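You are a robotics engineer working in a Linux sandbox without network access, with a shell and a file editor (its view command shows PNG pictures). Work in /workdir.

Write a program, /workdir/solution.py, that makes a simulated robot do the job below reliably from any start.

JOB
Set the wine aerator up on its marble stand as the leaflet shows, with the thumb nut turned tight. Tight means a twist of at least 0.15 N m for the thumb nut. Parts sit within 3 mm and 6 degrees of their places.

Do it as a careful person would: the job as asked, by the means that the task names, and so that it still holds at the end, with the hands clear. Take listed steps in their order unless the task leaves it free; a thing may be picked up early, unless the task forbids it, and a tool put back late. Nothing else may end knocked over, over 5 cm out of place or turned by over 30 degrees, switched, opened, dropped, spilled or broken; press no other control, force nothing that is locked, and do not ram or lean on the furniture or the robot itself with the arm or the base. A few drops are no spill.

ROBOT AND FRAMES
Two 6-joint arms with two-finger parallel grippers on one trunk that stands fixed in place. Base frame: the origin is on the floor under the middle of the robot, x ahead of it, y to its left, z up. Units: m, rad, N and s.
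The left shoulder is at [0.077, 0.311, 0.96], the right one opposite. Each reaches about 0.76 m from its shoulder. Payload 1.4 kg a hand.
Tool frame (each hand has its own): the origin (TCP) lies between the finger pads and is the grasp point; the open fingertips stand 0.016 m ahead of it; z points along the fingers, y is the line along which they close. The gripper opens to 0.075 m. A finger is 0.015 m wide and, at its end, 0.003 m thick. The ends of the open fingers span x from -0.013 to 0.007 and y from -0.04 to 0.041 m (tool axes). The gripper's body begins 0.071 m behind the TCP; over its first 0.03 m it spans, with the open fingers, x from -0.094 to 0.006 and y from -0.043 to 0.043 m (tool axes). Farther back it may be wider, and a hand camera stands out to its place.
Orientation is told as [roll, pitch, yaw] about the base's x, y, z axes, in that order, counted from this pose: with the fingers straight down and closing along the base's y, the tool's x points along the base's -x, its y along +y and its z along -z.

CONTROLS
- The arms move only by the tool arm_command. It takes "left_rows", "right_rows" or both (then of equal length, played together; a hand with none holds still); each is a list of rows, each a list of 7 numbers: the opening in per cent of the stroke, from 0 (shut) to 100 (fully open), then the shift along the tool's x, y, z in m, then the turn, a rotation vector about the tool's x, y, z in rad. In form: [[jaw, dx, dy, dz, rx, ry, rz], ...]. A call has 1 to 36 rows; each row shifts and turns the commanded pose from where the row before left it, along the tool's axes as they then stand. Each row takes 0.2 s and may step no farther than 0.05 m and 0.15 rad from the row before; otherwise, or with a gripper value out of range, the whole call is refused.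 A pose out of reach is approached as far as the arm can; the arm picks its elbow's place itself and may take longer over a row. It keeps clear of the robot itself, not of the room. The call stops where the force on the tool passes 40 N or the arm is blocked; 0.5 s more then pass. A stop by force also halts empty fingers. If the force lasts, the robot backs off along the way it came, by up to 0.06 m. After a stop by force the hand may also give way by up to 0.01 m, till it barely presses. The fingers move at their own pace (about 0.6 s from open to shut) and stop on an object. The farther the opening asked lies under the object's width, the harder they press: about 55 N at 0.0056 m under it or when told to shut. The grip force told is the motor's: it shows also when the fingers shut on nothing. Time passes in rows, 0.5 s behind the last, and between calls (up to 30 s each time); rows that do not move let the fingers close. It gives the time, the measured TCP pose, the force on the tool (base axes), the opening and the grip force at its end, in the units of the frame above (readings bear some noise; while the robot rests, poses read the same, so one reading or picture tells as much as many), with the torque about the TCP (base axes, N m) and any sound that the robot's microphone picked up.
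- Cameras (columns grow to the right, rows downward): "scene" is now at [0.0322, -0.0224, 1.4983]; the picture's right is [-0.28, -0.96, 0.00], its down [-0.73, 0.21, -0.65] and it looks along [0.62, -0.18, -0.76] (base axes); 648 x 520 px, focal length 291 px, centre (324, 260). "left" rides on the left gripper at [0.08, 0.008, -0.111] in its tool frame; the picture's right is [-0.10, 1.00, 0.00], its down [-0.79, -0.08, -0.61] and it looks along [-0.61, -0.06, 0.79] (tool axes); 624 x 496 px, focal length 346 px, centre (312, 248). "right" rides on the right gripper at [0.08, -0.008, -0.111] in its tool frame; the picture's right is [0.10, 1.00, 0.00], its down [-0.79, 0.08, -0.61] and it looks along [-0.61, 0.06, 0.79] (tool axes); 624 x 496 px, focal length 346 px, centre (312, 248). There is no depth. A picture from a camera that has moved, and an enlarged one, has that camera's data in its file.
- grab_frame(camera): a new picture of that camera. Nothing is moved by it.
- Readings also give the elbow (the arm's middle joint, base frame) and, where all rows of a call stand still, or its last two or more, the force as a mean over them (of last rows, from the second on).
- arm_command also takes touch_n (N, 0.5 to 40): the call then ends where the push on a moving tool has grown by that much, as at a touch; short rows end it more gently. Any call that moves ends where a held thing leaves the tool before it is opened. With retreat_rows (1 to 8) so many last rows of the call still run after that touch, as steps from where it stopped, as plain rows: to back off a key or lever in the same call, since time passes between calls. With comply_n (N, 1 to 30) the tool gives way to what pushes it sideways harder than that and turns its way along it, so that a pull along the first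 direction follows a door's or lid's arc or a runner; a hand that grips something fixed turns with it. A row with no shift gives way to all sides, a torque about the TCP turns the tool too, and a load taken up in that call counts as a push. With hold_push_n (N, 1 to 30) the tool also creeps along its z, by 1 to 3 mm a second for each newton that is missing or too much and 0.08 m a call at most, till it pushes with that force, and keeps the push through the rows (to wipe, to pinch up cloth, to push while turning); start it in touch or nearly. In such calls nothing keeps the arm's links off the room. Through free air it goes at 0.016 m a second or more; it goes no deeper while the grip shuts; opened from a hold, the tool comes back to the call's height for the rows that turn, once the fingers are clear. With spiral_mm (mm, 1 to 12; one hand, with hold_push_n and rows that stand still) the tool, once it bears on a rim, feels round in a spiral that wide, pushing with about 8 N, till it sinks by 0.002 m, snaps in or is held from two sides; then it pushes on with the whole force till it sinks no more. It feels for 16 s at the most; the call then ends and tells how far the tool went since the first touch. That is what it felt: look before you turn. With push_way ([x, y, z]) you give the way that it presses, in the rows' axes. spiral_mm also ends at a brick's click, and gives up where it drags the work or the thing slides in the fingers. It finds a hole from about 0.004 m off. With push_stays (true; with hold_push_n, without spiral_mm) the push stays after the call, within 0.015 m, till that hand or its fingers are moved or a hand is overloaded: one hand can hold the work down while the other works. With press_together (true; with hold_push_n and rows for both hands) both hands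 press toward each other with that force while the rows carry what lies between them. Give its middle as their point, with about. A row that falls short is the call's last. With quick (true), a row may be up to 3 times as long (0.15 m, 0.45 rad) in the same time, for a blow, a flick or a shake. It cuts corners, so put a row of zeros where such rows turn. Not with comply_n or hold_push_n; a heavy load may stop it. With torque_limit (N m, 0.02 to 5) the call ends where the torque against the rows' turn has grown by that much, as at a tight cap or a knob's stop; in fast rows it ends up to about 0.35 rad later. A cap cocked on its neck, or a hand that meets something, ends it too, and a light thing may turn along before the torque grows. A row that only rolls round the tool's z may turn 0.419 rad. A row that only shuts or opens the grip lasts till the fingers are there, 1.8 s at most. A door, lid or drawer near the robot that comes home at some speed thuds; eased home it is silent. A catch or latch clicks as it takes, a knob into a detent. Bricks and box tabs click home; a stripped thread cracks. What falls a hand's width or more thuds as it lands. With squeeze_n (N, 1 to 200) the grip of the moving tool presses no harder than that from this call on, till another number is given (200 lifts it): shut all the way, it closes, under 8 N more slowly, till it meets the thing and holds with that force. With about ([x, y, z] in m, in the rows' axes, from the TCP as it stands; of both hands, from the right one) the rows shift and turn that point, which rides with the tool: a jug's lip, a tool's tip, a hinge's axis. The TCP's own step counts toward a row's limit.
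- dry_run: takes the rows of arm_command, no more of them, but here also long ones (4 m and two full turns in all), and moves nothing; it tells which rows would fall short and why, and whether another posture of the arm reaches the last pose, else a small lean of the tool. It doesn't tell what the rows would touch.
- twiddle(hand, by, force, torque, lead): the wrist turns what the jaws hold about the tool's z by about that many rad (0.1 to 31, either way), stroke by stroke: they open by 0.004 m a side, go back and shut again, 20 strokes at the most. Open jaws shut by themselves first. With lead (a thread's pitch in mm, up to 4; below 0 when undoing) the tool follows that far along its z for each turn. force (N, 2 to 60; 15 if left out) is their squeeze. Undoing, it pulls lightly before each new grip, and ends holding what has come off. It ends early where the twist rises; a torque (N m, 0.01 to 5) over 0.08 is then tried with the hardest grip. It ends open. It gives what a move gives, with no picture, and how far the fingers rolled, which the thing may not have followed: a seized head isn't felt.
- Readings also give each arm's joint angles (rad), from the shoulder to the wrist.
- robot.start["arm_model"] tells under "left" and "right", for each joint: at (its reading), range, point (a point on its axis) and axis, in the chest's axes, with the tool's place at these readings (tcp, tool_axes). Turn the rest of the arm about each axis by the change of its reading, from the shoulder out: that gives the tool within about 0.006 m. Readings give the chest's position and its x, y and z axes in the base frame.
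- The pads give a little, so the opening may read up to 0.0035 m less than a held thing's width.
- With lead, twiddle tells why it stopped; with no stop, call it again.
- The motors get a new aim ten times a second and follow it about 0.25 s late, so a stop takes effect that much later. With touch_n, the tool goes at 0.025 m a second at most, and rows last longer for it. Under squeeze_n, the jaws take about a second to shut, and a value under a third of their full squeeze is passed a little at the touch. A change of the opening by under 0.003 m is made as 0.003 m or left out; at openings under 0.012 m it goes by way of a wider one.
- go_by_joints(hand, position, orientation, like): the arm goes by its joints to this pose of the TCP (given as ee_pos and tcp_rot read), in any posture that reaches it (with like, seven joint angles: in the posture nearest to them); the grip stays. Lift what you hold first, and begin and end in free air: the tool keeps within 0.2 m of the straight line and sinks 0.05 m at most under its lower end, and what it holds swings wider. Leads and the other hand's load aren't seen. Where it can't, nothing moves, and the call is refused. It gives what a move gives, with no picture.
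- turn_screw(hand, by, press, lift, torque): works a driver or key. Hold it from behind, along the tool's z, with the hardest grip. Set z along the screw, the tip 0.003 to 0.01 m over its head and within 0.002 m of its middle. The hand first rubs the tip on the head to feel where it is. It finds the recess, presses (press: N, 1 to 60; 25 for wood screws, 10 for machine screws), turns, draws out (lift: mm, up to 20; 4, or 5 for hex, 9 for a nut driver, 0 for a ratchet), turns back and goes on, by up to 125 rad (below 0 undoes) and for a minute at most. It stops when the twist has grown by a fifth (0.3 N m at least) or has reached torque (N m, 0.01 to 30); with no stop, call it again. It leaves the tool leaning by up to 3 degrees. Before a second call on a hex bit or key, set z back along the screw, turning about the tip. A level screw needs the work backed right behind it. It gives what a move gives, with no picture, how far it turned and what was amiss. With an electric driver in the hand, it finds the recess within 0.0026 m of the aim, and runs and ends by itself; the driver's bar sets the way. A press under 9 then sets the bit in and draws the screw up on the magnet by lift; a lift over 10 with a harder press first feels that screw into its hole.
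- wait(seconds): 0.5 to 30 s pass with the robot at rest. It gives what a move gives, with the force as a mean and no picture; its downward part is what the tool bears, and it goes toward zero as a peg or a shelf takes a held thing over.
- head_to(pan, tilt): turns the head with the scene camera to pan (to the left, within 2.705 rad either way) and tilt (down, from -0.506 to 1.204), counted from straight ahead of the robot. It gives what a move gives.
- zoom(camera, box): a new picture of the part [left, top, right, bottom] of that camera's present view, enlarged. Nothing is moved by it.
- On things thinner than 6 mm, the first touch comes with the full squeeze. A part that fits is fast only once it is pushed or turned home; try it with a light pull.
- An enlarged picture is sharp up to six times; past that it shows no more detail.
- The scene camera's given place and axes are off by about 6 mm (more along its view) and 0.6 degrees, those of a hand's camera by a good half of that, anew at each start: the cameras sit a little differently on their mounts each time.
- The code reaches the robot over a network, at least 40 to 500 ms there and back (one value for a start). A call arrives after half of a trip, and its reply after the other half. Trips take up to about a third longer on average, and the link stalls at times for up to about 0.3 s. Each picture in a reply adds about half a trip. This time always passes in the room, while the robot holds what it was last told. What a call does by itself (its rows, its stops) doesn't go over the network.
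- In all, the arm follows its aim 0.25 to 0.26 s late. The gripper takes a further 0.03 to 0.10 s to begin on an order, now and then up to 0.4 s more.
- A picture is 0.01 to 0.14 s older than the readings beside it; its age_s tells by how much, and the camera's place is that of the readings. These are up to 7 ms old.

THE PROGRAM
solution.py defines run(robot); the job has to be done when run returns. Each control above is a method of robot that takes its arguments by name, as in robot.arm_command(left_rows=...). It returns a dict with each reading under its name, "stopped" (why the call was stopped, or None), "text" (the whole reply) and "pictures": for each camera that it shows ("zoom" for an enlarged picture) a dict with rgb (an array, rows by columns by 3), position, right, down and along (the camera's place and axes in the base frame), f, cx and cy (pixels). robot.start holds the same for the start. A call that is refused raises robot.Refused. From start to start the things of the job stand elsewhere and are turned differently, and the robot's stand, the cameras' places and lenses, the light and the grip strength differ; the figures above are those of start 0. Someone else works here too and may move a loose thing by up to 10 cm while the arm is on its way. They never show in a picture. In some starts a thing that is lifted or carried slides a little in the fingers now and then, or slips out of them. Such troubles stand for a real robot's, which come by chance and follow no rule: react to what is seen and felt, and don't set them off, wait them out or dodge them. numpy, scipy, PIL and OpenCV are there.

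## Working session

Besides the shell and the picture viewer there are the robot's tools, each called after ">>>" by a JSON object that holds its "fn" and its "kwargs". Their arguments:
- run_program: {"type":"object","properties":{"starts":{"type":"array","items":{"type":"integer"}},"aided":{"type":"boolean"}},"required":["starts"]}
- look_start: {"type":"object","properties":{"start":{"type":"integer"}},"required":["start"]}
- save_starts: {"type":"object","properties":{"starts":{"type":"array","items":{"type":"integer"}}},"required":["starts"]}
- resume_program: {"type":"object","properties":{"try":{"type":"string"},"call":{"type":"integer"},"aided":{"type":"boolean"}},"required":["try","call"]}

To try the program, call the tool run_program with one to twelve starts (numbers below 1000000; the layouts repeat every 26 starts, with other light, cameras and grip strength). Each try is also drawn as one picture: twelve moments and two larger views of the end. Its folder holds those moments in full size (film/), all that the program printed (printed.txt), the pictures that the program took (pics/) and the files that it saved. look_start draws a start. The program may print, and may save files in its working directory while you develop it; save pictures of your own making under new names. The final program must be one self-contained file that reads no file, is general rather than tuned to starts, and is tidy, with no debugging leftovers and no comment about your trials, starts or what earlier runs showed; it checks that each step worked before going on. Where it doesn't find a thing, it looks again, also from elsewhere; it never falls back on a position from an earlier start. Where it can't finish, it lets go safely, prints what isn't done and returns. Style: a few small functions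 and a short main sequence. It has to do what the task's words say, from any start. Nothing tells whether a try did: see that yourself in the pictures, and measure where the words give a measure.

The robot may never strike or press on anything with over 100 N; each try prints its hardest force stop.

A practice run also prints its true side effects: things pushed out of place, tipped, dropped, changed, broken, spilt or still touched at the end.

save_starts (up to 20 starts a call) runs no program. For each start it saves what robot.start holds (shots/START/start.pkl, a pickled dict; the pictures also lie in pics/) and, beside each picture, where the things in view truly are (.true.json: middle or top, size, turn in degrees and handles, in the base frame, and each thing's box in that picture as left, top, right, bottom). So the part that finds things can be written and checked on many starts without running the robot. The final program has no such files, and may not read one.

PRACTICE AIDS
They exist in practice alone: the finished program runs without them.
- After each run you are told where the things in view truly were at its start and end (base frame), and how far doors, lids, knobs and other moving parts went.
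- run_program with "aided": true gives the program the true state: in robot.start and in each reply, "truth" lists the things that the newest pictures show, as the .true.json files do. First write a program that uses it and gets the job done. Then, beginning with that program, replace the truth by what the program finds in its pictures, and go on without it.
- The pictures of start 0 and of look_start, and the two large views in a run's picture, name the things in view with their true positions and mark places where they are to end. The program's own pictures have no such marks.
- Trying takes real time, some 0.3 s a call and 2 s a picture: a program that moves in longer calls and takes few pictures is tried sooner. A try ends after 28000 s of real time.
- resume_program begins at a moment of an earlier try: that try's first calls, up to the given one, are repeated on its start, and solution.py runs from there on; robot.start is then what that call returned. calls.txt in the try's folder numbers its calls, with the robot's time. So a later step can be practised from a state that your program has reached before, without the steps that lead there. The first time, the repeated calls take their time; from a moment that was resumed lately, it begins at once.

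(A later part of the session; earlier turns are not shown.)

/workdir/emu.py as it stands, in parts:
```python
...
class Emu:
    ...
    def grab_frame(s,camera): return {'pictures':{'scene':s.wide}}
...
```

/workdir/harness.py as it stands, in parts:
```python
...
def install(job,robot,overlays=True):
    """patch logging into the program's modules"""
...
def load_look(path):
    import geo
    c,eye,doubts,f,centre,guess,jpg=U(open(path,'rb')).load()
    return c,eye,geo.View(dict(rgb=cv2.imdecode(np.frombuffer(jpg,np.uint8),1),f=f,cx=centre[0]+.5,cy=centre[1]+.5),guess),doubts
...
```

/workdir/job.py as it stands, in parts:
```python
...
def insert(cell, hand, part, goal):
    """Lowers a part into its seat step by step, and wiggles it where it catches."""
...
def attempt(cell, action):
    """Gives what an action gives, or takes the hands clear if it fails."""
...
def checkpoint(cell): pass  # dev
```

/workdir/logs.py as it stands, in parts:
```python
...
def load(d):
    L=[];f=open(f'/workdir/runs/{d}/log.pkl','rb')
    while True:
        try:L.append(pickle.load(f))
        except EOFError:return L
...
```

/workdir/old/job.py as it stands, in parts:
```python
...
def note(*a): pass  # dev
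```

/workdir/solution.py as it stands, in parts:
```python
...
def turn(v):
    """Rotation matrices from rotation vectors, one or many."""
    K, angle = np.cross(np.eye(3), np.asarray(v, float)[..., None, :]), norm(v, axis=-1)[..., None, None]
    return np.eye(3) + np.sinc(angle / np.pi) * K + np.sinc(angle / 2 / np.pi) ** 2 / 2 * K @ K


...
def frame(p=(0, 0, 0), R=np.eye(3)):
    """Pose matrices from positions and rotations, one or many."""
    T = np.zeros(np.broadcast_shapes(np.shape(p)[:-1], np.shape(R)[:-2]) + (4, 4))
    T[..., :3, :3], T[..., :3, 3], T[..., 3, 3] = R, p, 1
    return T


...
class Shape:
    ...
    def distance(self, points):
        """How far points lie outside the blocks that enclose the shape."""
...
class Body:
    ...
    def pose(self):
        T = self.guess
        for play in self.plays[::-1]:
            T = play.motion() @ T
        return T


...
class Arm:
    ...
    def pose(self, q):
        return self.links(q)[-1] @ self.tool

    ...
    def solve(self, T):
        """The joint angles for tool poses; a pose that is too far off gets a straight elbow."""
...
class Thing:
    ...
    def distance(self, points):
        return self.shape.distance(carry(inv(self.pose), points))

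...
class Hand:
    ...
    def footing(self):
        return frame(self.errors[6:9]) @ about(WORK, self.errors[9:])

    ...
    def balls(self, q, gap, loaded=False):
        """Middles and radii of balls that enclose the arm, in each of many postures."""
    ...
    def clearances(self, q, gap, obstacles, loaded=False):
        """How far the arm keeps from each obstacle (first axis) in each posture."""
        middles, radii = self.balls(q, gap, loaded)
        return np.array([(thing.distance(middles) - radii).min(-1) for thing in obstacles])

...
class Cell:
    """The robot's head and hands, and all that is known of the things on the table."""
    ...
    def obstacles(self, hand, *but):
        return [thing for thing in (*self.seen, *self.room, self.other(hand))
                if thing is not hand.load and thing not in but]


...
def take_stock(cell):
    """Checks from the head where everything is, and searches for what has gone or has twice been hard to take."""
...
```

View /workdir/tmp/m191.png

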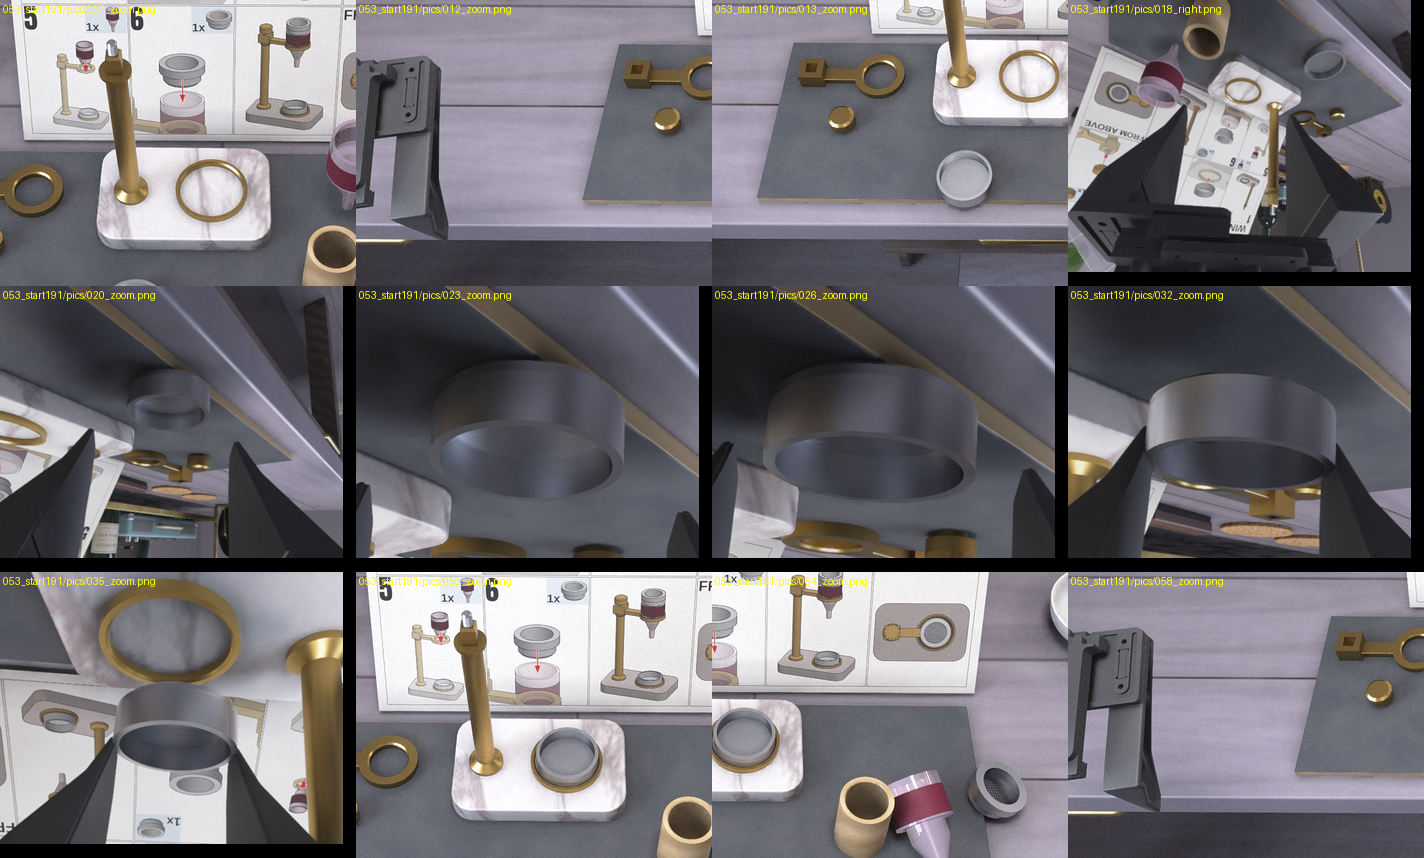

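View /workdir/tmp/m191b.png

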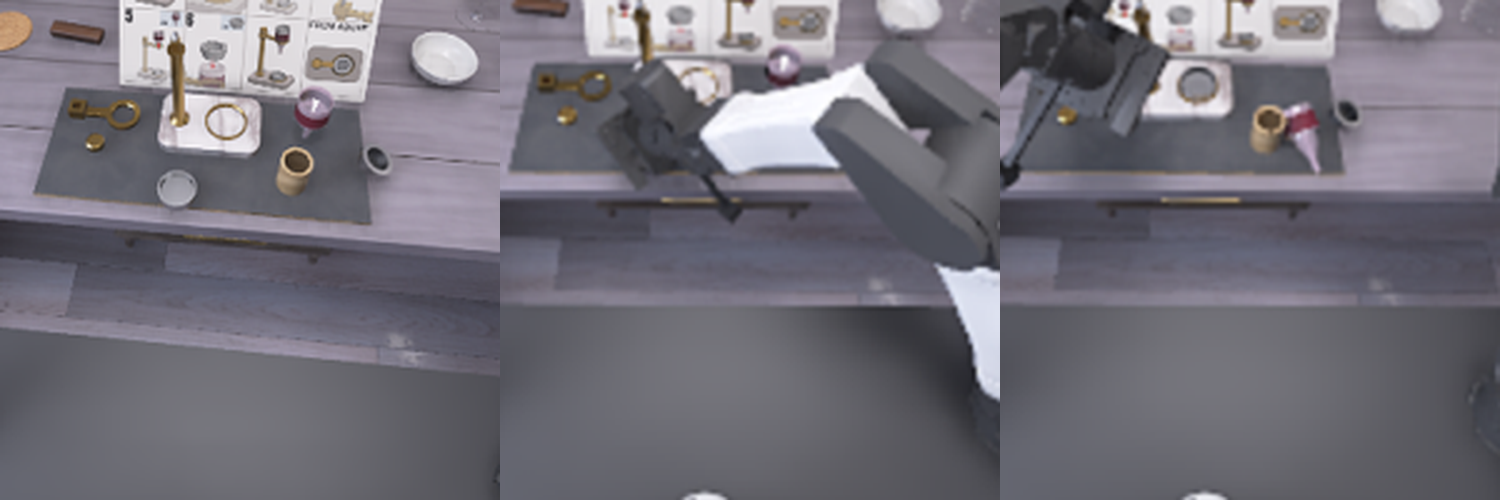

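```bash
cd /workdir && cat harness.py; sed -n 1,400p arms.py
```

```text
"""dev only: logging robot wrapper"""
import sys,pickle,time,os,numpy as np
try:
    import threadpoolctl; threadpoolctl.threadpool_limits(1)
except Exception: pass
np.set_printoptions(precision=4,suppress=True,linewidth=170)
MINE=('marble aerator stand','drip cup','ring arm','wine aerator','sediment sieve','thumb nut')
class Rec:
    def __init__(s,robot):
        s.r=robot; s.start=robot.start; s.Refused=robot.Refused; s.n=0; s.last=dict(robot.start); s.truth={}; s.t0=time.time()
        s._add('start',{},robot.start)
    def _add(s,n,k,r):
        e={a:b for a,b in r.items() if a!='pictures'}
        e['pictures']={a:{x:y for x,y in p.items() if x!='rgb'} for a,p in r.get('pictures',{}).items()}
        e['call']=n;e['args']=k;e['n']=s.n;e['tag']=''
        s.last.update({a:b for a,b in r.items() if a!='pictures'})
        for t in r.get('truth') or []:
            o=s.truth.get(t['name'])
            if o and t['name'] in MINE and s.n and np.linalg.norm(np.subtract(o['centre'],t['centre']))>0.0035: note('  TRUE',t['name'],o['centre'],'->',t['centre'],'yaw',t['yaw'],'tilt',t['tilt'])
            s.truth[t['name']]=t
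        e['state']={a:b for a,b in s.last.items() if a not in('text','arm_model','pictures','truth')}
        with open('log.pkl','ab') as f: pickle.dump(e,f)
    def __getattr__(s,n):
        if n.startswith('__'): raise AttributeError(n)
        def f(**k):
            r=getattr(s.r,n)(**k); s.n+=1; s._add(n,k,r)
            return r
        return f
    def __reduce__(s): return (type(None),())

import cv2, traceback
LOG=[None]; ROBOT=[None]
def fmt(a):
    if isinstance(a,np.ndarray):
        if a.shape==(4,4): return f"p{(a[:3,3]*1000).round(1)} yaw{np.degrees(np.arctan2(a[1,0],a[0,0])):.1f} tilt{np.degrees(np.arccos(np.clip(a[2,2],-1,1))):.1f}"
        if a.shape==(6,): return f"{(a[:3]*1000).round(1)}mm {np.degrees(a[3:]).round(1)}deg"
    if isinstance(a,(float,np.floating)): return f"{a:.4g}"
    if isinstance(a,tuple): return '('+','.join(fmt(x) for x in a)+')'
    return str(a)
def note(*a):
    r=ROBOT[0]
    with open('trace.txt','a') as f: f.write((f"[{r.n} {r.last.get('time_s',0):.0f}s] " if isinstance(r,Rec) else '')+' '.join(fmt(x) for x in a)+'\n')
def install(job,robot,overlays=True):
    """patch logging into the program's modules"""
    import seeing,viz,arms,cell
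    ROBOT[0]=robot; job.note=cell.note=seeing.note=arms.note=note; os.makedirs('ov',exist_ok=True)
    def checkpoint(c):
        truth_error(c); save(f'{robot.n}',c); note('   real',round(time.time()-robot.t0),'cpu',round(time.process_time()))
    job.checkpoint=checkpoint
    if hasattr(seeing.Look,'_fit'): return
    seeing.Look._fit=seeing.Look.fit
    init=seeing.Look.__init__
    def snap(s,c,eye,view,doubts):
        with open(f'ov/{getattr(ROBOT[0],"n",0):04d}.pkl','wb') as f:
            Small(f).dump((c,eye,doubts,view.f,view.centre,view.guess,cv2.imencode('.jpg',view.rgb,[1,97])[1].tobytes()))
        init(s,c,eye,view,doubts)
    seeing.Look.__init__=snap
    def fit(s,*more):
        r=s._fit(*more); n=getattr(ROBOT[0],'n',0)
        txt=' '.join(f"{t.name.split()[-1]}{seeing.share([o for o in s.found if o.body in s.family(t)]):.2f}" for t in s.doubts)+(f' COVERED{seeing.share(s.found):.2f}' if s.covered else '')
        note('    fit',s.eye.side,f'x{s.view.f/s.eye.lens["f"]:.1f}',txt,'sway',s.sway.scale@s.sway.x,'MISSED' if r else '')
        if overlays:
            cv2.imwrite(f'ov/{n:04d}.jpg',viz.overlay(s.view,list(s.bodies.values()),s.scene,text=f'{n} '+txt)[:,:,::-1])
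        return r
    seeing.Look.fit=fit
    arms.Hand._command=arms.Hand.command
    def command(s,moves,**k):
        why=s._command(moves,**k); L=ROBOT[0].last
        note('      move',s.side,len(moves),'d',np.r_[moves[:,:3,3].sum(0),arms.rotvec(moves).sum(0)],'F',np.array(L[s.side+'_force']),'T',np.array(L[s.side+'_torque']),'gap',s.gap,why or '')
        return why
    arms.Hand.command=command
class P(pickle.Pickler):
    def persistent_id(s,o):
        import parts
        if isinstance(o,Rec): return 'robot'
        if isinstance(o,parts.Shape):
            for k,v in vars(parts).items():
                if v is o: return k
class Small(P):
    def persistent_id(s,o):
        if isinstance(o,np.ndarray) and o.size>600: return 'robot'
        return P.persistent_id(s,o)
def load_look(path):
    import geo
    c,eye,doubts,f,centre,guess,jpg=U(open(path,'rb')).load()
    return c,eye,geo.View(dict(rgb=cv2.imdecode(np.frombuffer(jpg,np.uint8),1),f=f,cx=centre[0]+.5,cy=centre[1]+.5),guess),doubts
class U(pickle.Unpickler):
    def persistent_load(s,k):
        import parts
        return ROBOT[0] if k=='robot' else getattr(parts,k)
def save(name,*state):
    with open(f'ck_{name}.pkl','wb') as f: P(f).dump((ROBOT[0].n,state))
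    note('CHECKPOINT',name,'call',ROBOT[0].n)
def restore(path):
    n,state=U(open(path,'rb')).load(); ROBOT[0].n=n
    return state
def truth_error(cell):
    import json
    N={'stand':'marble aerator stand','sieve':'sediment sieve','aerator':'wine aerator'}
    T=ROBOT[0].truth; out=[]
    if N['stand'] not in T: return
    d0=cell.stand.middle-T[N['stand']]['centre']
    for p in cell.parts:
        t=T.get(N.get(p.name,p.name))
        if t and p.local is not None: out.append(f"{p.name.split()[-1]}{((p.middle-t['centre']-d0)*1000).round().astype(int)}")
    note('vs truth: stand',(d0*1000).round(),*out)
from parts import *

JOINTS, STROKE = [0, 1, 3, 4, 5, 6], 0.075
WORK = np.array([0.5, 0, 0.85])


def pointing(yaw, tilt):
    """The tool's rotation with the fingers tilted from straight down toward a compass direction."""
    return turn(np.multiply.outer(yaw, UP)) @ turn(np.multiply.outer(tilt, (0, -1, 0))) @ np.diag([-1., 1, -1])


def angle(axis, a, b):
    """The turn about an axis that leads from direction a to direction b."""
    return np.arctan2(np.cross(a, b) @ axis, (a * b).sum(-1) - (a @ axis) * (b @ axis))


class Arm:
    """An arm's kinematics, for one posture or many: a swivel, three parallel hinges and a two-joint wrist."""

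    def __init__(self, start, side):
        model = start['arm_model'][side]
        chest = frame(start['chest position'], np.transpose(start['chest axes']))
        self.zero, self.limits = np.array(model['at'])[JOINTS], np.array(model['range'])[JOINTS].T
        self.points = carry(chest, model['point'])[JOINTS]
        self.axes = unit(np.array(model['axis'])[JOINTS] @ chest[:3, :3].T)
        self.tool = chest @ frame(model['tcp'], Rotation.from_matrix(np.transpose(model['tool_axes'])).as_matrix())
        self.wrist = self.points[5] + self.axes[5] * ((self.points[4] - self.points[5]) @ self.axes[5])

    def links(self, q):
        motions = [np.eye(4)]
        for point, axis, change in zip(self.points, self.axes, np.moveaxis(q - self.zero, -1, 0)):
            motions.append(motions[-1] @ about(point, np.multiply.outer(change, axis)))
        return motions[1:]

    def pose(self, q):
        return self.links(q)[-1] @ self.tool

    def jacobian(self, q):
        links = self.links(q)
        axes = np.array([T[:3, :3] @ axis for T, axis in zip(links, self.axes)])
        levers = self.pose(q)[:3, 3] - [carry(T, point) for T, point in zip(links, self.points)]
        return np.c_[np.cross(axes, levers), axes].T

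    def solve(self, T):
        """The joint angles for tool poses; a pose that is too far off gets a straight elbow."""
        (swivel, hinge, _, _, nod, roll), (foot, shoulder, elbow, carpus, _, _) = self.axes, self.points
        turned = lambda axis, by: turn(np.multiply.outer(by, axis))
        M = T @ inv(self.tool)
        d1 = angle(swivel, self.wrist - foot, carry(M, self.wrist) - foot)
        M = about(foot, np.multiply.outer(-d1, swivel)) @ M
        way, level = M[..., :3, :3] @ roll, np.cross(hinge, nod)
        level *= np.sign(level @ roll)
        d5 = angle(nod, roll, level) + np.arcsin(np.clip(way @ np.cross(nod, level), -1, 1))
        pitch = angle(hinge, turned(nod, d5) @ roll, way)
        d6 = angle(roll, nod, inv(turned(hinge, pitch) @ turned(nod, d5)) @ M[..., :3, :3] @ nod)
        reach = carry(M, self.wrist) + turned(hinge, pitch) @ (carpus - self.wrist) - shoulder
        upper, fore = elbow - shoulder, carpus - elbow
        bend = ((reach ** 2).sum(-1) - upper @ upper - fore @ fore) / (2 * norm(upper) * norm(fore))
        d3 = np.arccos(np.clip(bend, -1, 1)) - angle(hinge, upper, fore)
        d2 = angle(hinge, upper + turned(hinge, d3) @ fore, reach)
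        q = self.zero + np.stack([d1, d2, d3, pitch - d2 - d3, d5, d6], -1)
        middle = self.limits.mean(0)
        return middle + (q - middle + np.pi) % (2 * np.pi) - np.pi

    def slack(self, q):
        """How far the postures keep from the joints' limits and from a straight elbow."""
        return np.minimum(q - self.limits[0] - [0, 0, .5, 0, 0, 0], self.limits[1] - q).min(-1)


class Mishap(Exception):
    """A step did not go as planned."""


class Thing:
    """A shape at a pose, which may ride on another thing or on a hand, and the least share of its edges to be seen."""

    ROCKS, least = (0,), 0.4

    def __init__(self, name, shape, parent=None, local=None):
        self.name, self.shape, self.parent, self.local = name, shape, parent, local

    @property
    def pose(self):
        return self.local if self.parent is None else self.parent.pose @ self.local

    @property
    def middle(self):
        return carry(self.pose, self.shape.middle)

    @property
    def hull(self):
        return carry(self.pose, self.shape.hull)

    def put(self, pose, parent=None):
        self.parent, self.local = parent, pose if parent is None else inv(parent.pose) @ pose

    def distance(self, points):
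        return self.shape.distance(carry(inv(self.pose), points))

    def play(self, shift, twist):
        """How it may have moved by about so much, as far as what it rests on allows."""
        return Play(self.middle, (shift, shift, 0), (0, 0, twist))

    def attitudes(self):
        """The ways in which it may rest."""
        return [np.eye(4)]


class Hand:
    """An arm and its gripper, moved in true poses: a Kalman filter learns how these differ from the readings."""

    ZOOM = 3
    # The expected errors of the six joints and of the arm's place and attitude, and how they drift with travel.
    ERRORS = np.repeat([0.035, 0.008, 0.012], [6, 3, 3])
    DRIFT = np.repeat([0.004, 0.0005, 0.001], [6, 3, 3])

    def __init__(self, robot, side):
        self.robot, self.side, self.arm = robot, side, Arm(robot.start, side)
        self.errors, self.doubt = np.zeros(12), np.diag(self.ERRORS ** 2)
        self.jaw, self.load, self.calibrated = 100., None, False
        self.misses, self.strikes = [], 0
        self.read(robot.start)
        self.lens = robot.start['pictures'][side]
        self.told_mount = self.mount = inv(self.reading) @ camera_pose(self.lens)
        self.looked_from, self.aim = self.q, self.pose

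    def read(self, reply):
        rotation = Rotation.from_euler('xyz', reply[self.side + '_tcp_rot']).as_matrix() @ pointing(0, 0)
        self.reading, self.gap = frame(reply[self.side + '_ee_pos'], rotation), reply[self.side + '_finger_gap']

    @property
    def footing(self):
        return frame(self.errors[6:9]) @ about(WORK, self.errors[9:])

    @property
    def q(self):
        return self.arm.solve(self.reading) + self.errors[:6]

    @property
    def pose(self):
        return self.footing @ self.arm.pose(self.q)

    @property
    def gripper(self):
        return [Thing('gripper', shape, self, frame((0, side * self.gap / 2, 0))) for side, shape in (*FINGERS.items(), (0, PALM))]

    def joints(self, poses):
        return self.arm.solve(inv(self.footing) @ poses)

    def sway(self):
        """The play that the tool's true pose has now."""
        travel, self.looked_from = min(norm(self.q - self.looked_from), 2), self.q
        self.doubt = self.doubt + np.diag(self.DRIFT ** 2) * (travel + 0.02)
        play = Play(self.pose[:3, 3])
        H = np.c_[self.arm.jacobian(self.q), np.eye(6)]
        H[:3, 9:] = np.cross(np.eye(3), play.pivot - WORK).T
        play.scale = np.linalg.cholesky(H @ self.doubt @ H.T)
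        self.gain = self.doubt @ H.T @ inv(play.scale).T
        return play

    def learn(self, play):
        self.errors = self.errors + self.gain @ play.x
        self.doubt = self.doubt - self.gain @ (np.eye(6) - play.doubt) @ self.gain.T

    def balls(self, q, gap, loaded=False):
        """Middles and radii of balls that enclose the arm, in each of many postures."""
        links = [self.footing @ T for T in self.arm.links(q)]
        elbow, carpus = (carry(links[k], self.arm.points[k]) for k in (2, 3))
        forearm = elbow[..., None, :] + np.linspace(0, 1, 5)[:, None] * (carpus - elbow)[..., None, :]
        motor = carry(links[3], [1.4 * self.arm.points[4] - 0.4 * self.arm.wrist])
        finger = FINGER_POINTS + [0, gap / 2, 0]
        load = carry(self.load.local, self.load.shape.hull) if loaded and self.load else np.zeros((0, 3))
        points = np.r_[finger, finger * [1, -1, 1], load]
        middles = np.concatenate([forearm, motor, carry(links[-1] @ self.arm.tool, np.r_[BALLS[:, :3], points])], -2)
        return middles, np.r_[[0.055] * 5, 0.043, BALLS[:, 3], np.zeros(len(points))]

    def clearances(self, q, gap, obstacles, loaded=False):
        """How far the arm keeps from each obstacle (first axis) in each posture."""
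        middles, radii = self.balls(q, gap, loaded)
        return np.array([(thing.distance(middles) - radii).min(-1) for thing in obstacles])

    def distance(self, points):
        middles, radii = self.balls(self.q, self.gap)
        middles, radii = np.r_[middles[radii > 0], [self.pose[:3, 3]]], np.r_[radii[radii > 0], self.gap / 2 + 0.01]
        squares = (points ** 2).sum(-1, keepdims=True) - 2 * points @ middles.T + (middles ** 2).sum(-1)
        return (np.sqrt(squares.clip(0)) - radii).min(-1)

    def command(self, moves, **options):
        """Plays motions of the tool as rows; returns why they were stopped, if so."""
        rows = np.c_[np.full(len(moves), self.jaw), moves[:, :3, 3], rotvec(moves)].tolist()
        for k in range(0, len(rows), 36):
            try:
                reply = self.robot.arm_command(**{self.side + '_rows': rows[k:k + 36]}, **options)
            except self.robot.Refused as refusal:
                raise Mishap(refusal)
            self.read(reply)
            if reply['stopped']:
                return reply['stopped']

    def follow(self, postures, step, **options):
        """Goes through the postures in rows of about the step's length, and backs off if the tool is held up."""
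        q, self.aim = np.r_[[self.q], postures] - self.errors[:6], self.footing @ self.arm.pose(postures[-1])
        T = self.arm.pose(q)
        moves = inv(T[:-1]) @ T[1:]
        effort = np.r_[0, np.maximum(norm(moves[:, :3, 3], axis=1), norm(rotvec(moves), axis=1) / 4).cumsum()]
        marks = np.linspace(0, effort[-1], 2 + int(effort[-1] / step))
        T = self.arm.pose(np.transpose([np.interp(marks, effort, joint) for joint in q.T]))
        moves = inv(T[:-1]) @ T[1:]
        stopped, short = self.command(moves, **options), norm(offset(self.reading, T[-1])[:3])
        if not stopped and short > 0.02:
            self.command(inv(moves[::-1][:int(short / step) + 2]))
            raise Mishap('the arm has met something')
        return stopped

    def slide(self, goal, step=0.012, within=0.003, tries=2):
        """Goes in a straight line, and makes up for what the soft joints leave undone."""
        for attempt in range(tries):
            left = offset(self.pose, goal)
            if norm(left[:3]) < within and norm(left[3:]) < 10 * within:
                break
            postures = self.joints(np.array([moved(self.pose, left * t) for t in np.linspace(.1, 1, 10)]))
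            if self.arm.slack(postures[-1]) < -0.03:
                raise Mishap('a pose is out of reach')
            if why := self.follow(postures, step):
                raise Mishap(why)

    def wiggle(self, shift, radius):
        """Shifts the tool in small level circles, which lets a caught part slip into its seat."""
        t = np.linspace(0, 1, 40)[:, None]
        circles = radius * (6 * np.minimum(t, 1 - t)).clip(0, 1) * spin(5 * np.pi * t[:, 0])[:, :3, 0]
        if why := self.follow(self.joints(frame(circles + t * shift) @ self.pose), radius):
            raise Mishap(why)

    def travel(self, goal, obstacles, brink=None):
        """Goes to a pose along a short curve in joint space, bent away from obstacles and, with a load, from a brink."""
        start, end, t = self.q, self.joints(goal), np.sin(np.linspace(0, np.pi / 2, 36))[:, None] ** 2
        gap = max(self.gap, STROKE * self.jaw / 100)
        ends = self.clearances(np.array([start, end]), gap, obstacles, True).min(0)
        wanted = (ends + 0.06 * norm(end - start) * np.c_[t, 1 - t]).min(1).clip(None, 0.03)
        bends, least_slack = np.zeros((1, 2, 1, 6)), min(0.05, *self.arm.slack(np.array([start, end])))
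        for spread in np.geomspace(0.25, 0.015, 9) * min(norm(end - start), 2):
            q = start + t * (end - start) + 3 * t * (1 - t) * ((1 - t) * bends[:, 0] + t * bends[:, 1])
            gaps, tool = self.clearances(q, gap, obstacles, True).min(0), self.footing @ self.arm.pose(q)
            cost = (50 * (wanted - gaps).clip(0) + 20 * (least_slack - self.arm.slack(q)).clip(0)).sum(1)
            for path, weight in (q, 0.2), (tool[..., :3, 3], 2):
                cost += weight * norm(np.diff(path, axis=1), axis=2).sum(1)
            if self.load:
                cost += 0.03 * np.exp(-brink.distance(carry(tool @ self.load.local, self.load.shape.middle)) / 0.03).sum(1)
            best = np.argsort(cost)[:5]
            if len(bends) == 1 and not self.load and (gaps >= wanted - 0.002).all():
                break
            bends = np.r_[bends[best[:1]], bends[RNG.choice(best, 60)] + RNG.normal(size=(60, 2, 1, 6)) * spread]
        note('    way', (gaps[best[0]] - wanted).min(), ends, len(q))  # dev
        if (gaps[best[0]] < np.minimum(wanted / 3, ends.min() - 0.001)).any():
            raise Mishap('there is no free way')
        if why := self.follow(q[best[0]], 0.03):
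            raise Mishap(why)

    def open_to(self, gap):
        """Sets the opening that the fingers take with the next move."""
        self.jaw = float(np.clip(gap / STROKE, 0, 1) * 100)

    def grip(self, gap, **options):
        self.open_to(gap)
        self.command(np.eye(4)[None], **options)

    @property
    def rest(self):
        """A pose close before the shoulder, out of the head's view of the work."""
        foot = self.arm.points[0]
        return frame(foot + [0.17, np.sign(foot[1]) * 0.03, 0.09], pointing(np.sign(foot[1]) * 0.18, 0.25))


def note(*a): pass  # dev
```

```bash
cd /workdir && cat > short.py <<'E'
import sys; sys.path.insert(0,'/workdir')
import job, harness, traceback
def run(robot):
    robot=harness.Rec(robot); harness.install(job,robot)
    try:
        c=job.Cell(robot); job.attempt(c,job.advance); job.take_stock(c); job.checkpoint(c)
    except Exception: harness.note(traceback.format_exc()); print(traceback.format_exc()[-300:])
E
cp short.py solution.py
```

```text
(no output)
```

>>> {"fn": "run_program", "kwargs": {"starts": [191], "aided": true}}

```text
start 191: the program ran to its end; ended at 87 s after 44 calls; force stops 0; side effects: none; picture: runs/054_start191/film.png
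truly, at the start (base frame, m): marble aerator stand middle [0.504, 0.036, 0.88], turned -90.0 degrees; drip cup middle [0.384, 0.077, 0.778], turned -94.0 degrees; ring arm middle [0.515, 0.211, 0.779], turned -90.0 degrees; wine aerator middle [0.502, -0.118, 0.819], turned 110.0 degrees; sediment sieve middle [0.459, -0.219, 0.778], turned 9.0 degrees; thumb nut middle [0.454, 0.214, 0.778], turned 162.0 degrees
truly, at the end (base frame, m): marble aerator stand middle [0.504, 0.036, 0.88], turned -90.0 degrees; drip cup middle [0.504, 0.011, 0.798], turned -136.0 degrees; ring arm middle [0.515, 0.211, 0.779], turned -90.0 degrees; wine aerator middle [0.502, -0.118, 0.819], turned 110.0 degrees; sediment sieve middle [0.459, -0.219, 0.778], turned 9.0 degrees; thumb nut middle [0.454, 0.214, 0.778], turned 162.0 degrees; black work board middle [0.464, 0.041, 0.796], turned -90.0 degrees
truly, parts that move: middle table drawer slides from 0 (shut) to 330 (open) mm: 0 at the start, 0 to 0 on the way, 0 at the end
```

```bash
cd /workdir && grep -v "fit" runs/054_start191/trace.txt | cut -c1-210 | tail -42; cat > probe.py <<'E'
import numpy as np
def run(robot):
    s=robot.start
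    for k in ('time_s','right_ee_pos','right_tcp_rot','right_elbow','right_joint angles','right_force','right_finger_gap'): print(k,s.get(k))
    r=robot.grab_frame(camera='scene')
    for t in r.get('truth') or []:
        if t['name']=='wine aerator': print(t['centre'],t['tilt'])
E
cp probe.py solution.py
```

```text
[13 5s] found aerator 0.8948 p[ 504.6 -124.9  770. ] yaw-90.4 tilt0.0
[13 5s] found drip cup 0.9418 p[387.   70.5 770. ] yaw-90.5 tilt0.0
[13 5s] found sieve 0.687 p[ 455.9 -217.8  776.7] yaw-90.7 tilt22.2
[13 5s] found thumb nut 0.8586 p[457.4 208.  769.7] yaw-90.5 tilt0.6
[13 5s] vs truth: stand [ 3. -7.  1.] cup[0 0 0] arm[0 0 0] nut[0 1 0] aerator[-1  0  1] sieve[-6  3  9]
[13 5s] CHECKPOINT 13 call 13
[13 5s]    real 39 cpu 26
[13 5s] plan drip cup right 1.13 (9,3) False
[13 5s]     way 0.06406 [0.0965 0.1122] 1
[14 39s]       move right 12 d [-157.1  262.6  109. ]mm [-14.6 -16.6 -36.8]deg F [-4.7 -5.  -2. ] T [ 0.03 -0.02  0.08] gap 0.0749 
[15 39s]     way 0.009842 [0.1095 0.0398] 1
[16 43s]       move right 6 d [ 17.7 104.3 130.1]mm [-12.7 -13.2 -13.4]deg F [2.1 1.2 1.8] T [-0.08  0.05 -0.03] gap 0.0749 
[18 46s]       move right 2 d [-1.3  2.1 13.2]mm [-0.9  0.3 -0.1]deg F [-2.8 -3.9  2.2] T [ 0.    0.07 -0.02] gap 0.0749 
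[19 46s]       move right 1 d [ 1.2 -0.9 -1.2]mm [0.3 0.3 0.2]deg F [-0.4  0.3 -2. ] T [ 0.09 -0.01 -0.03] gap 0.0749 
[21 49s]       move right 3 d [ 2.2 -3.1 25.7]mm [ 1.1 -0.8 -0.3]deg F [-4.6 -6.   2.6] T [-0.03  0.05  0.01] gap 0.0749 
[22 50s]       move right 1 d [-0.6  1.4 -1.6]mm [-0.1 -0.7  0.1]deg F [ 3.6  3.2 -0.9] T [-0.05  0.03  0.  ] gap 0.0749 
[24 52s]       move right 2 d [-1.7 -0.5 10.8]mm [-0.1 -0.4 -0. ]deg F [-4.  -5.8  2.3] T [-0.04  0.    0.01] gap 0.0749 
[25 54s]       move right 1 d [2.5 0.7 1.7]mm [-0.2  0.4  0.1]deg F [-1.6 -2.9  1.4] T [-0.05  0.01 -0.01] gap 0.0749 
[26 55s]       move right 1 d [0. 0. 0.]mm [0. 0. 0.]deg F [1.1 0.4 0.2] T [ 0.02  0.   -0.02] gap 0.0546 
[26 55s] gripped 0.0546
[27 57s]   TRUE drip cup [0.384, 0.077, 0.778] -> [0.382, 0.076, 0.804] yaw -93 tilt 0
[27 57s]       move right 3 d [-20.8   0.5 -21.5]mm [ 0. -0. -0.]deg F [-0.6 -0.1 -4.4] T [ 0.04 -0.08 -0.04] gap 0.0546 
[28 57s]     way 0 [0.0257 0.0074] 61
[29 63s]   TRUE drip cup [0.382, 0.076, 0.804] -> [0.507, 0.018, 0.842] yaw -136 tilt 2
[29 63s]       move right 9 d [-84.8 -94.1  24.1]mm [29.2 -3.2 33.7]deg F [-5.4 -5.5  0. ] T [ 0.1  -0.07 -0.02] gap 0.0542 
[30 63s]   left [ -2.7  -7.4 -44.1]mm [-1.6  0.2 -0. ]deg
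[31 67s]   TRUE drip cup [0.507, 0.018, 0.842] -> [0.504, 0.011, 0.809] yaw -136 tilt 0
[31 67s]       move right 7 d [25.6 -8.7 23.9]mm [ 1.2  0.2 -1. ]deg F [0.8 0.4 1.7] T [0.01 0.09 0.02] gap 0.0542 
[32 67s]   left [  0.6  -0.2 -10.2]mm [ 0.3 -0.1 -0. ]deg
[33 69s]   TRUE drip cup [0.504, 0.011, 0.809] -> [0.504, 0.011, 0.799] yaw -136 tilt 0
[33 69s]       move right 3 d [ 6.3 -0.8  7.9]mm [-0.2 -0.1  0.2]deg F [-0.3  0.   2.8] T [ 0.03  0.11 -0.03] gap 0.0542 
[34 69s]   left [-0.  -0.3  0.4]mm [ 0.4 -0.1 -0. ]deg
[35 72s]       move right 1 d [0. 0. 0.]mm [0. 0. 0.]deg F [-3.1 -2.9  1.1] T [ 0.04  0.04 -0.01] gap 0.0749 
[36 74s]       move right 5 d [ -0.7   3.9 -54.9]mm [-0.1  0.2  0.1]deg F [ 4.7  4.2 -0.9] T [ 0.05 -0.05  0.04] gap 0.0749 
[37 74s]   seat drip cup [0.1 0.3 0. ]mm [ 0. -0.  0.]deg
[37 74s]     way 0 [0.005  0.0952] 61
[38 81s]       move right 16 d [ 153.8 -345.1 -199.2]mm [ 3.1 23.8  6.2]deg F [ 1.8 -0.3  3.3] T [-0.04  0.    0.02] gap 0.0749 
[40 81s]   seat drip cup [ 0.   0.1 -0.3]mm [0.1 0.  0. ]deg
[41 81s]   seat ring arm [  11.3  170.  -189.7]mm [ 0.1 -0.5 -0.1]deg
[44 81s] vs truth: stand [ 3. -6.  1.] cup[0 0 0] arm[0 0 1] nut[0 1 0] aerator[-1  0  0] sieve[-6  3  9]
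[44 81s] CHECKPOINT 44 call 44
[44 81s]    real 114 cpu 39
```

>>> {"fn": "resume_program", "kwargs": {"try": "053_start191", "call": 30, "aided": true}}

```text
start 191: the program ran to its end; ended at 64 s after 1 calls; force stops 0; side effects: drip cup is still touched; picture: runs/055_start191/film.png
truly, at the start (base frame, m): marble aerator stand middle [0.504, 0.036, 0.88], turned -90.0 degrees; drip cup middle [0.384, 0.077, 0.778], turned -94.0 degrees; ring arm middle [0.515, 0.211, 0.779], turned -90.0 degrees; wine aerator middle [0.502, -0.118, 0.819], turned 110.0 degrees; sediment sieve middle [0.459, -0.219, 0.778], turned 9.0 degrees; thumb nut middle [0.454, 0.214, 0.778], turned 162.0 degrees
truly, at the end (base frame, m): marble aerator stand middle [0.504, 0.036, 0.88], turned -90.0 degrees; drip cup middle [0.509, 0.016, 0.836], turned -135.0 degrees; ring arm middle [0.515, 0.211, 0.779], turned -90.0 degrees; wine aerator middle [0.502, -0.118, 0.819], turned 110.0 degrees; sediment sieve middle [0.459, -0.219, 0.778], turned 9.0 degrees; thumb nut middle [0.454, 0.214, 0.778], turned 162.0 degrees; black work board middle [0.464, 0.041, 0.796], turned -90.0 degrees; aerator leaflet middle [0.678, -0.01, 0.893], turned -90.0 degrees; middle table drawer middle [0.563, 0.0, 0.639], slid to 0.0 (shut 0.0, open 0.33); screw cap middle [0.812, -0.027, 0.975], turned 90.0 degrees; record brush middle [0.69, 0.3, 0.771], turned -98.0 degrees; foil capsule middle [0.819, -0.18, 0.978], turned 90.0 degrees; foil capsule middle [0.834, -0.103, 1.051], turned 90.0 degrees; screw cap middle [0.803, -0.027, 1.127], turned 90.0 degrees; booklet middle [0.916, 0.078, 0.855], turned 0.0 degrees; dip dish middle [0.67, -0.36, 0.78],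 turned -90.0 degrees
truly, parts that move: middle table drawer slides from 0 (shut) to 330 (open) mm: 0 at the start, 0 to 0 on the way, 0 at the end
time_s 62.9
right_ee_pos [0.4976, 0.026, 0.8671]
right_tcp_rot [0.112, -0.739, -0.021]
right_elbow [0.2039, -0.1758, 1.1619]
right_joint angles [0.712, 0.702, 0.0, 1.45, 0.328, 1.943, 0.56]
right_force [-5.0, -5.8, -0.1]
right_finger_gap 0.0539
[0.502, -0.118, 0.819] 0
```

>>> {"fn": "resume_program", "kwargs": {"try": "053_start191", "call": 39, "aided": true}}

```text
start 191: the program ran to its end; ended at 76 s after 1 calls; force stops 0; side effects: none; picture: runs/056_start191/film.png
truly, at the start (base frame, m): marble aerator stand middle [0.504, 0.036, 0.88], turned -90.0 degrees; drip cup middle [0.384, 0.077, 0.778], turned -94.0 degrees; ring arm middle [0.515, 0.211, 0.779], turned -90.0 degrees; wine aerator middle [0.502, -0.118, 0.819], turned 110.0 degrees; sediment sieve middle [0.459, -0.219, 0.778], turned 9.0 degrees; thumb nut middle [0.454, 0.214, 0.778], turned 162.0 degrees
truly, at the end (base frame, m): marble aerator stand middle [0.504, 0.036, 0.88], turned -90.0 degrees; drip cup middle [0.503, 0.01, 0.798], turned -135.0 degrees; ring arm middle [0.515, 0.211, 0.779], turned -90.0 degrees; wine aerator middle [0.502, -0.118, 0.819], turned 110.0 degrees; sediment sieve middle [0.459, -0.219, 0.778], turned 9.0 degrees; thumb nut middle [0.454, 0.214, 0.778], turned 162.0 degrees; black work board middle [0.464, 0.041, 0.796], turned -90.0 degrees; aerator leaflet middle [0.678, -0.01, 0.893], turned -90.0 degrees; middle table drawer middle [0.563, 0.0, 0.639], slid to 0.0 (shut 0.0, open 0.33); screw cap middle [0.812, -0.027, 0.975], turned 90.0 degrees; record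 brush middle [0.69, 0.3, 0.771], turned -98.0 degrees; foil capsule middle [0.819, -0.18, 0.978], turned 90.0 degrees; foil capsule middle [0.834, -0.103, 1.051], turned 90.0 degrees; screw cap middle [0.803, -0.027, 1.127], turned 90.0 degrees; dip dish middle [0.67, -0.36, 0.78], turned -90.0 degrees
truly, parts that move: middle table drawer slides from 0 (shut) to 330 (open) mm: 0 at the start, 0 to 0 on the way, 0 at the end
time_s 74.9
right_ee_pos [0.466, 0.0203, 0.8732]
right_tcp_rot [0.084, -0.636, 0.011]
right_elbow [0.1939, -0.1798, 1.1699]
right_joint angles [0.728, 0.651, 0.0, 1.461, 0.473, 1.904, 0.595]
right_force [5.0, 3.2, -0.4]
right_finger_gap 0.0749
[0.502, -0.118, 0.819] 0
```

>>> {"fn": "resume_program", "kwargs": {"try": "053_start191", "call": 40, "aided": true}}

```text
start 191: the program ran to its end; ended at 81 s after 1 calls; force stops 0; side effects: none; picture: runs/057_start191/film.png
truly, at the start (base frame, m): marble aerator stand middle [0.504, 0.036, 0.88], turned -90.0 degrees; drip cup middle [0.384, 0.077, 0.778], turned -94.0 degrees; ring arm middle [0.515, 0.211, 0.779], turned -90.0 degrees; wine aerator middle [0.502, -0.118, 0.819], turned 110.0 degrees; sediment sieve middle [0.459, -0.219, 0.778], turned 9.0 degrees; thumb nut middle [0.454, 0.214, 0.778], turned 162.0 degrees
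truly, at the end (base frame, m): marble aerator stand middle [0.504, 0.036, 0.88], turned -90.0 degrees; drip cup middle [0.503, 0.01, 0.798], turned -135.0 degrees; ring arm middle [0.515, 0.211, 0.779], turned -90.0 degrees; wine aerator middle [0.409, -0.152, 0.79], turned 110.0 degrees; sediment sieve middle [0.459, -0.219, 0.778], turned 9.0 degrees; thumb nut middle [0.454, 0.214, 0.778], turned 162.0 degrees; black work board middle [0.464, 0.041, 0.796], turned -90.0 degrees
truly, parts that move: middle table drawer slides from 0 (shut) to 330 (open) mm: 0 at the start, 0 to 0 on the way, 0 at the end
time_s 79.8
right_ee_pos [0.2306, -0.3221, 1.0168]
right_tcp_rot [0.033, -0.327, -0.15]
right_elbow [-0.0452, -0.283, 1.1918]
right_joint angles [-0.161, -0.499, 0.0, 2.044, 1.272, 1.534, -0.01]
right_force [2.7, 0.2, 2.2]
right_finger_gap 0.0749
[0.409, -0.152, 0.79] 71
```

```bash
cd /workdir; ls runs/054_start191 runs/054_start191/ov; sed -n 345,378p old/v45/solution.py
```

```text
runs/054_start191:
calls.txt
ck_13.pkl
ck_44.pkl
film
film.png
log.pkl
ov
pics
printed.txt
solution.py
trace.txt

runs/054_start191/ov:
0006.jpg
0006.pkl
0008.jpg
0008.pkl
0009.jpg
0009.pkl
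0015.jpg
0015.pkl
0017.jpg
0017.pkl
0020.jpg
0020.pkl
0023.jpg
0023.pkl
0028.jpg
0028.pkl
0030.jpg
0030.pkl
0032.jpg
0032.pkl
0034.jpg
0034.pkl
0037.jpg
0037.pkl
0039.jpg
0039.pkl
0040.jpg
0040.pkl
0041.jpg
0041.pkl
0042.jpg
0042.pkl
0043.jpg
0043.pkl
0044.jpg
0044.pkl
RING_ARM = Shape(sweep([(13, 0), (13, 20), (6.25, 20), (6.25, 0), (13, 0)], BRASS, sides=4),
                 sweep([(8, 0), (8, 8)], BRASS, 30.5, (9.5, 0), 4),
                 sweep([(28, 0), (28, 8), (19.7, 8), (18.2, 6.5), (18.2, 0), (28, 0)], BRASS, 75))
NUT = Shape(sweep([(9, 0), (9, 4), (14, 4), (14, 16), (11, 18)], BRASS))
AERATOR = Shape(sweep([(5.2, 0), (5.2, 18), (17.5, 45), (17.5, 60), (26, 60), (26, 100), (23, 100), (23, 65)]),
                sweep([(26, 62), (26.3, 62), (26.3, 88), (26, 88), (26, 62)], RED))
SIEVE = Shape(sweep([(20.2, 0), (22.2, 2), (22.2, 14), (26.5, 14), (26.5, 24), (19, 24), (19, 3)], STEEL))

# Sections of a finger: z, least x, and the inner and outer y from its pad, in mm.
FINGER = np.array([(-63, -92, 3, 25), (-55, -78, 3.4, 25), (-37, -52, 2.4, 18), (-19, -35.7, 1.3, 10.3),
                   (-3, -21.3, .3, 5.9), (12, -7.8, 0, 3.4), (15, -4.4, 0, 2.7)]) / 1000
FINGER_EDGE = 0.0062


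def finger_grid(side):
    z, back, inner, outer = FINGER.T
    front = np.full_like(z, FINGER_EDGE)
    corners = [(front, inner), (front, outer), (back, outer), (back, inner)]
    return np.array([np.c_[x, side * y, z] for x, y in corners[::side]]), ANY, np.zeros((0, 6))


FINGERS = {side: Shape(finger_grid(side)) for side in (1, -1)}
PALM = Shape(sweep([(45, -100), (45, -60)], ANY, -44, (6, 40), 4))
FINGER_POINTS = np.array([(x, y, z) for z, back, *ys in FINGER for y in ys
                          for x in np.linspace(back, FINGER_EDGE, 2 + int(-back / 0.02))])
# Balls round the gripper's body, the wrist and the camera: x, y, z and radius.
BALLS = np.array([(x, y, -83, 26) for x in (-82, -57, -31, -6) for y in (-31, -10, 10, 31)]
                 + [(-44, y, -115, 45) for y in (-15, 15)] + [(-44, 0, -166, 55)]
                 + [(25, 0, -120, 20), (55, 0, -120, 20), (87, 0, -120, 24)]) / 1000


# ---------------------------------------------------------------- arms

JOINTS, STROKE = [0, 1, 3, 4, 5, 6], 0.075
```

```bash
cd /workdir && cp old/v45/solution.py solution.py && cat > t25.py <<'E'
import pickle,numpy as np,harness,job
from job import *
c,eye,view,doubts=harness.load_look('runs/054_start191/ov/0037.pkl')
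L=[];f=open('runs/054_start191/log.pkl','rb')
while True:
    try: L.append(pickle.load(f))
    except EOFError: break
h=c.hands[1]; rows=np.array(L[38]['args']['right_rows']); T=h.reading; qs=[h.q]
for r in rows:
    for k in range(3):
        T=T@frame(r[1:4]/3,turn(r[4:]/3)); qs.append(h.arm.solve(T)+h.errors[:6])
qs=np.array(qs); obs=c.obstacles(h); G=h.clearances(qs,h.gap,obs)
m,r=h.balls(qs,h.gap); D=c.aerator.distance(m)-r
print([o.name for o in obs])
for k in range(0,25): print(k,(G[:9,k]*1000).round().astype(int),'ball',D[k].argmin(),(m[k,D[k].argmin()]*1000).round(),r[D[k].argmin()],'tcp',((h.footing@h.arm.pose(qs[k]))[:3,3]*1000).round())
print(c.aerator.middle, h.errors)
E
python t25.py
```

```text
Traceback (most recent call last):
  File "/workdir/t25.py", line 14, in <module>
    print([o.name for o in obs])
           ^^^^^^
AttributeError: 'Hand' object has no attribute 'name'
```

```bash
cd /workdir && sed -i 's/o.name for o in obs/getattr(o,"name","hand") for o in obs/' t25.py && python t25.py
```

```text
['board', 'stand', 'holder', 'drip cup', 'ring arm', 'thumb nut', 'aerator', 'sieve', 'table', 'leaflet', 'shelf', 'trunk', 'shoulder', 'shoulder', 'hand']
0 [ 68   4  50  38 128 161  60 165  77] ball 111 [482. -46. 892.] 0.0 tcp [468.   2. 854.]
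1 [ 73  11  47  41 137 169  55 159  82] ball 117 [477. -49. 876.] 0.0 tcp [463.  -6. 859.]
2 [ 77  18  43  45 146 177  51 154  86] ball 117 [473. -55. 881.] 0.0 tcp [459. -13. 864.]
3 [ 81  26  38  49 156 185  48 149  90] ball 122 [467. -61. 866.] 0.0 tcp [454. -19. 869.]
4 [ 85  33  35  54 165 194  45 144  94] ball 122 [463. -68. 871.] 0.0 tcp [450. -27. 873.]
5 [ 89  40  35  59 175 202  42 139  98] ball 122 [458. -75. 875.] 0.0 tcp [445. -34. 878.]
6 [ 94  47  37  65 184 211  42 135 103] ball 122 [454. -82. 880.] 0.0 tcp [441. -41. 882.]
7 [ 97  55  41  71 193 219  42 131 106] ball 126 [448. -89. 880.] 0.0 tcp [437. -48. 887.]
8 [101  62  46  77 203 228  44 128 110] ball 126 [443. -97. 885.] 0.0 tcp [432. -56. 891.]
9 [105  69  51  84 212 237  47 125 114] ball 126 [ 439. -104.  890.] 0.0 tcp [428. -63. 895.]
10 [109  77  55  91 221 246  51 123 118] ball 126 [ 434. -112.  894.] 0.0 tcp [424. -70. 899.]
11 [112  85  59  98 231 255  57 122 121] ball 124 [ 430. -117.  898.] 0.0 tcp [420. -78. 903.]
12 [116  92  60 106 240 264  62 121 125] ball 124 [ 425. -124.  903.] 0.0 tcp [415. -85. 908.]
13 [120 100  60 113 249 273  69 121 129] ball 124 [ 421. -132.  907.] 0.0 tcp [411. -93. 911.]
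14 [123 108  62 121 259 282  75 122 132] ball 124 [ 416. -139.  911.] 0.0 tcp [ 406. -100.  915.]
15 [127 116  64 129 268 291  82 123 136] ball 124 [ 412. -147.  915.] 0.0 tcp [ 402. -108.  919.]
16 [130 124  67 137 278 300  86 125 139] ball 74 [410. -81. 905.] 0.0 tcp [ 398. -115.  923.]
17 [133 132  70 146 287 309  88 127 142] ball 74 [406. -89. 909.] 0.0 tcp [ 393. -123.  926.]
18 [136 140  74 154 296 318  92 130 145] ball 74 [401. -96. 912.] 0.0 tcp [ 389. -130.  930.]
19 [139 148  77 163 306 327  96 134 148] ball 74 [ 396. -104.  915.] 0.0 tcp [ 384. -138.  933.]
20 [143 156  81 171 315 336 100 137 152] ball 76 [ 392. -109.  917.] 0.0 tcp [ 380. -146.  937.]
21 [146 164  86 180 324 345 105 142 155] ball 76 [ 387. -117.  920.] 0.0 tcp [ 375. -153.  940.]
22 [149 172  91 189 334 354 110 146 158] ball 76 [ 382. -124.  923.] 0.0 tcp [ 371. -161.  943.]
23 [152 181  97 197 343 362 116 150 161] ball 76 [ 377. -132.  926.] 0.0 tcp [ 366. -168.  946.]
24 [155 189 104 206 352 370 122 154 164] ball 76 [ 372. -140.  929.] 0.0 tcp [ 362. -176.  950.]
[ 0.5046 -0.1249  0.82  ] [-0.0183  0.0106 -0.0047  0.0662  0.0382  0.0296  0.0094  0.002  -0.0009 -0.0071 -0.0041  0.0034]
```

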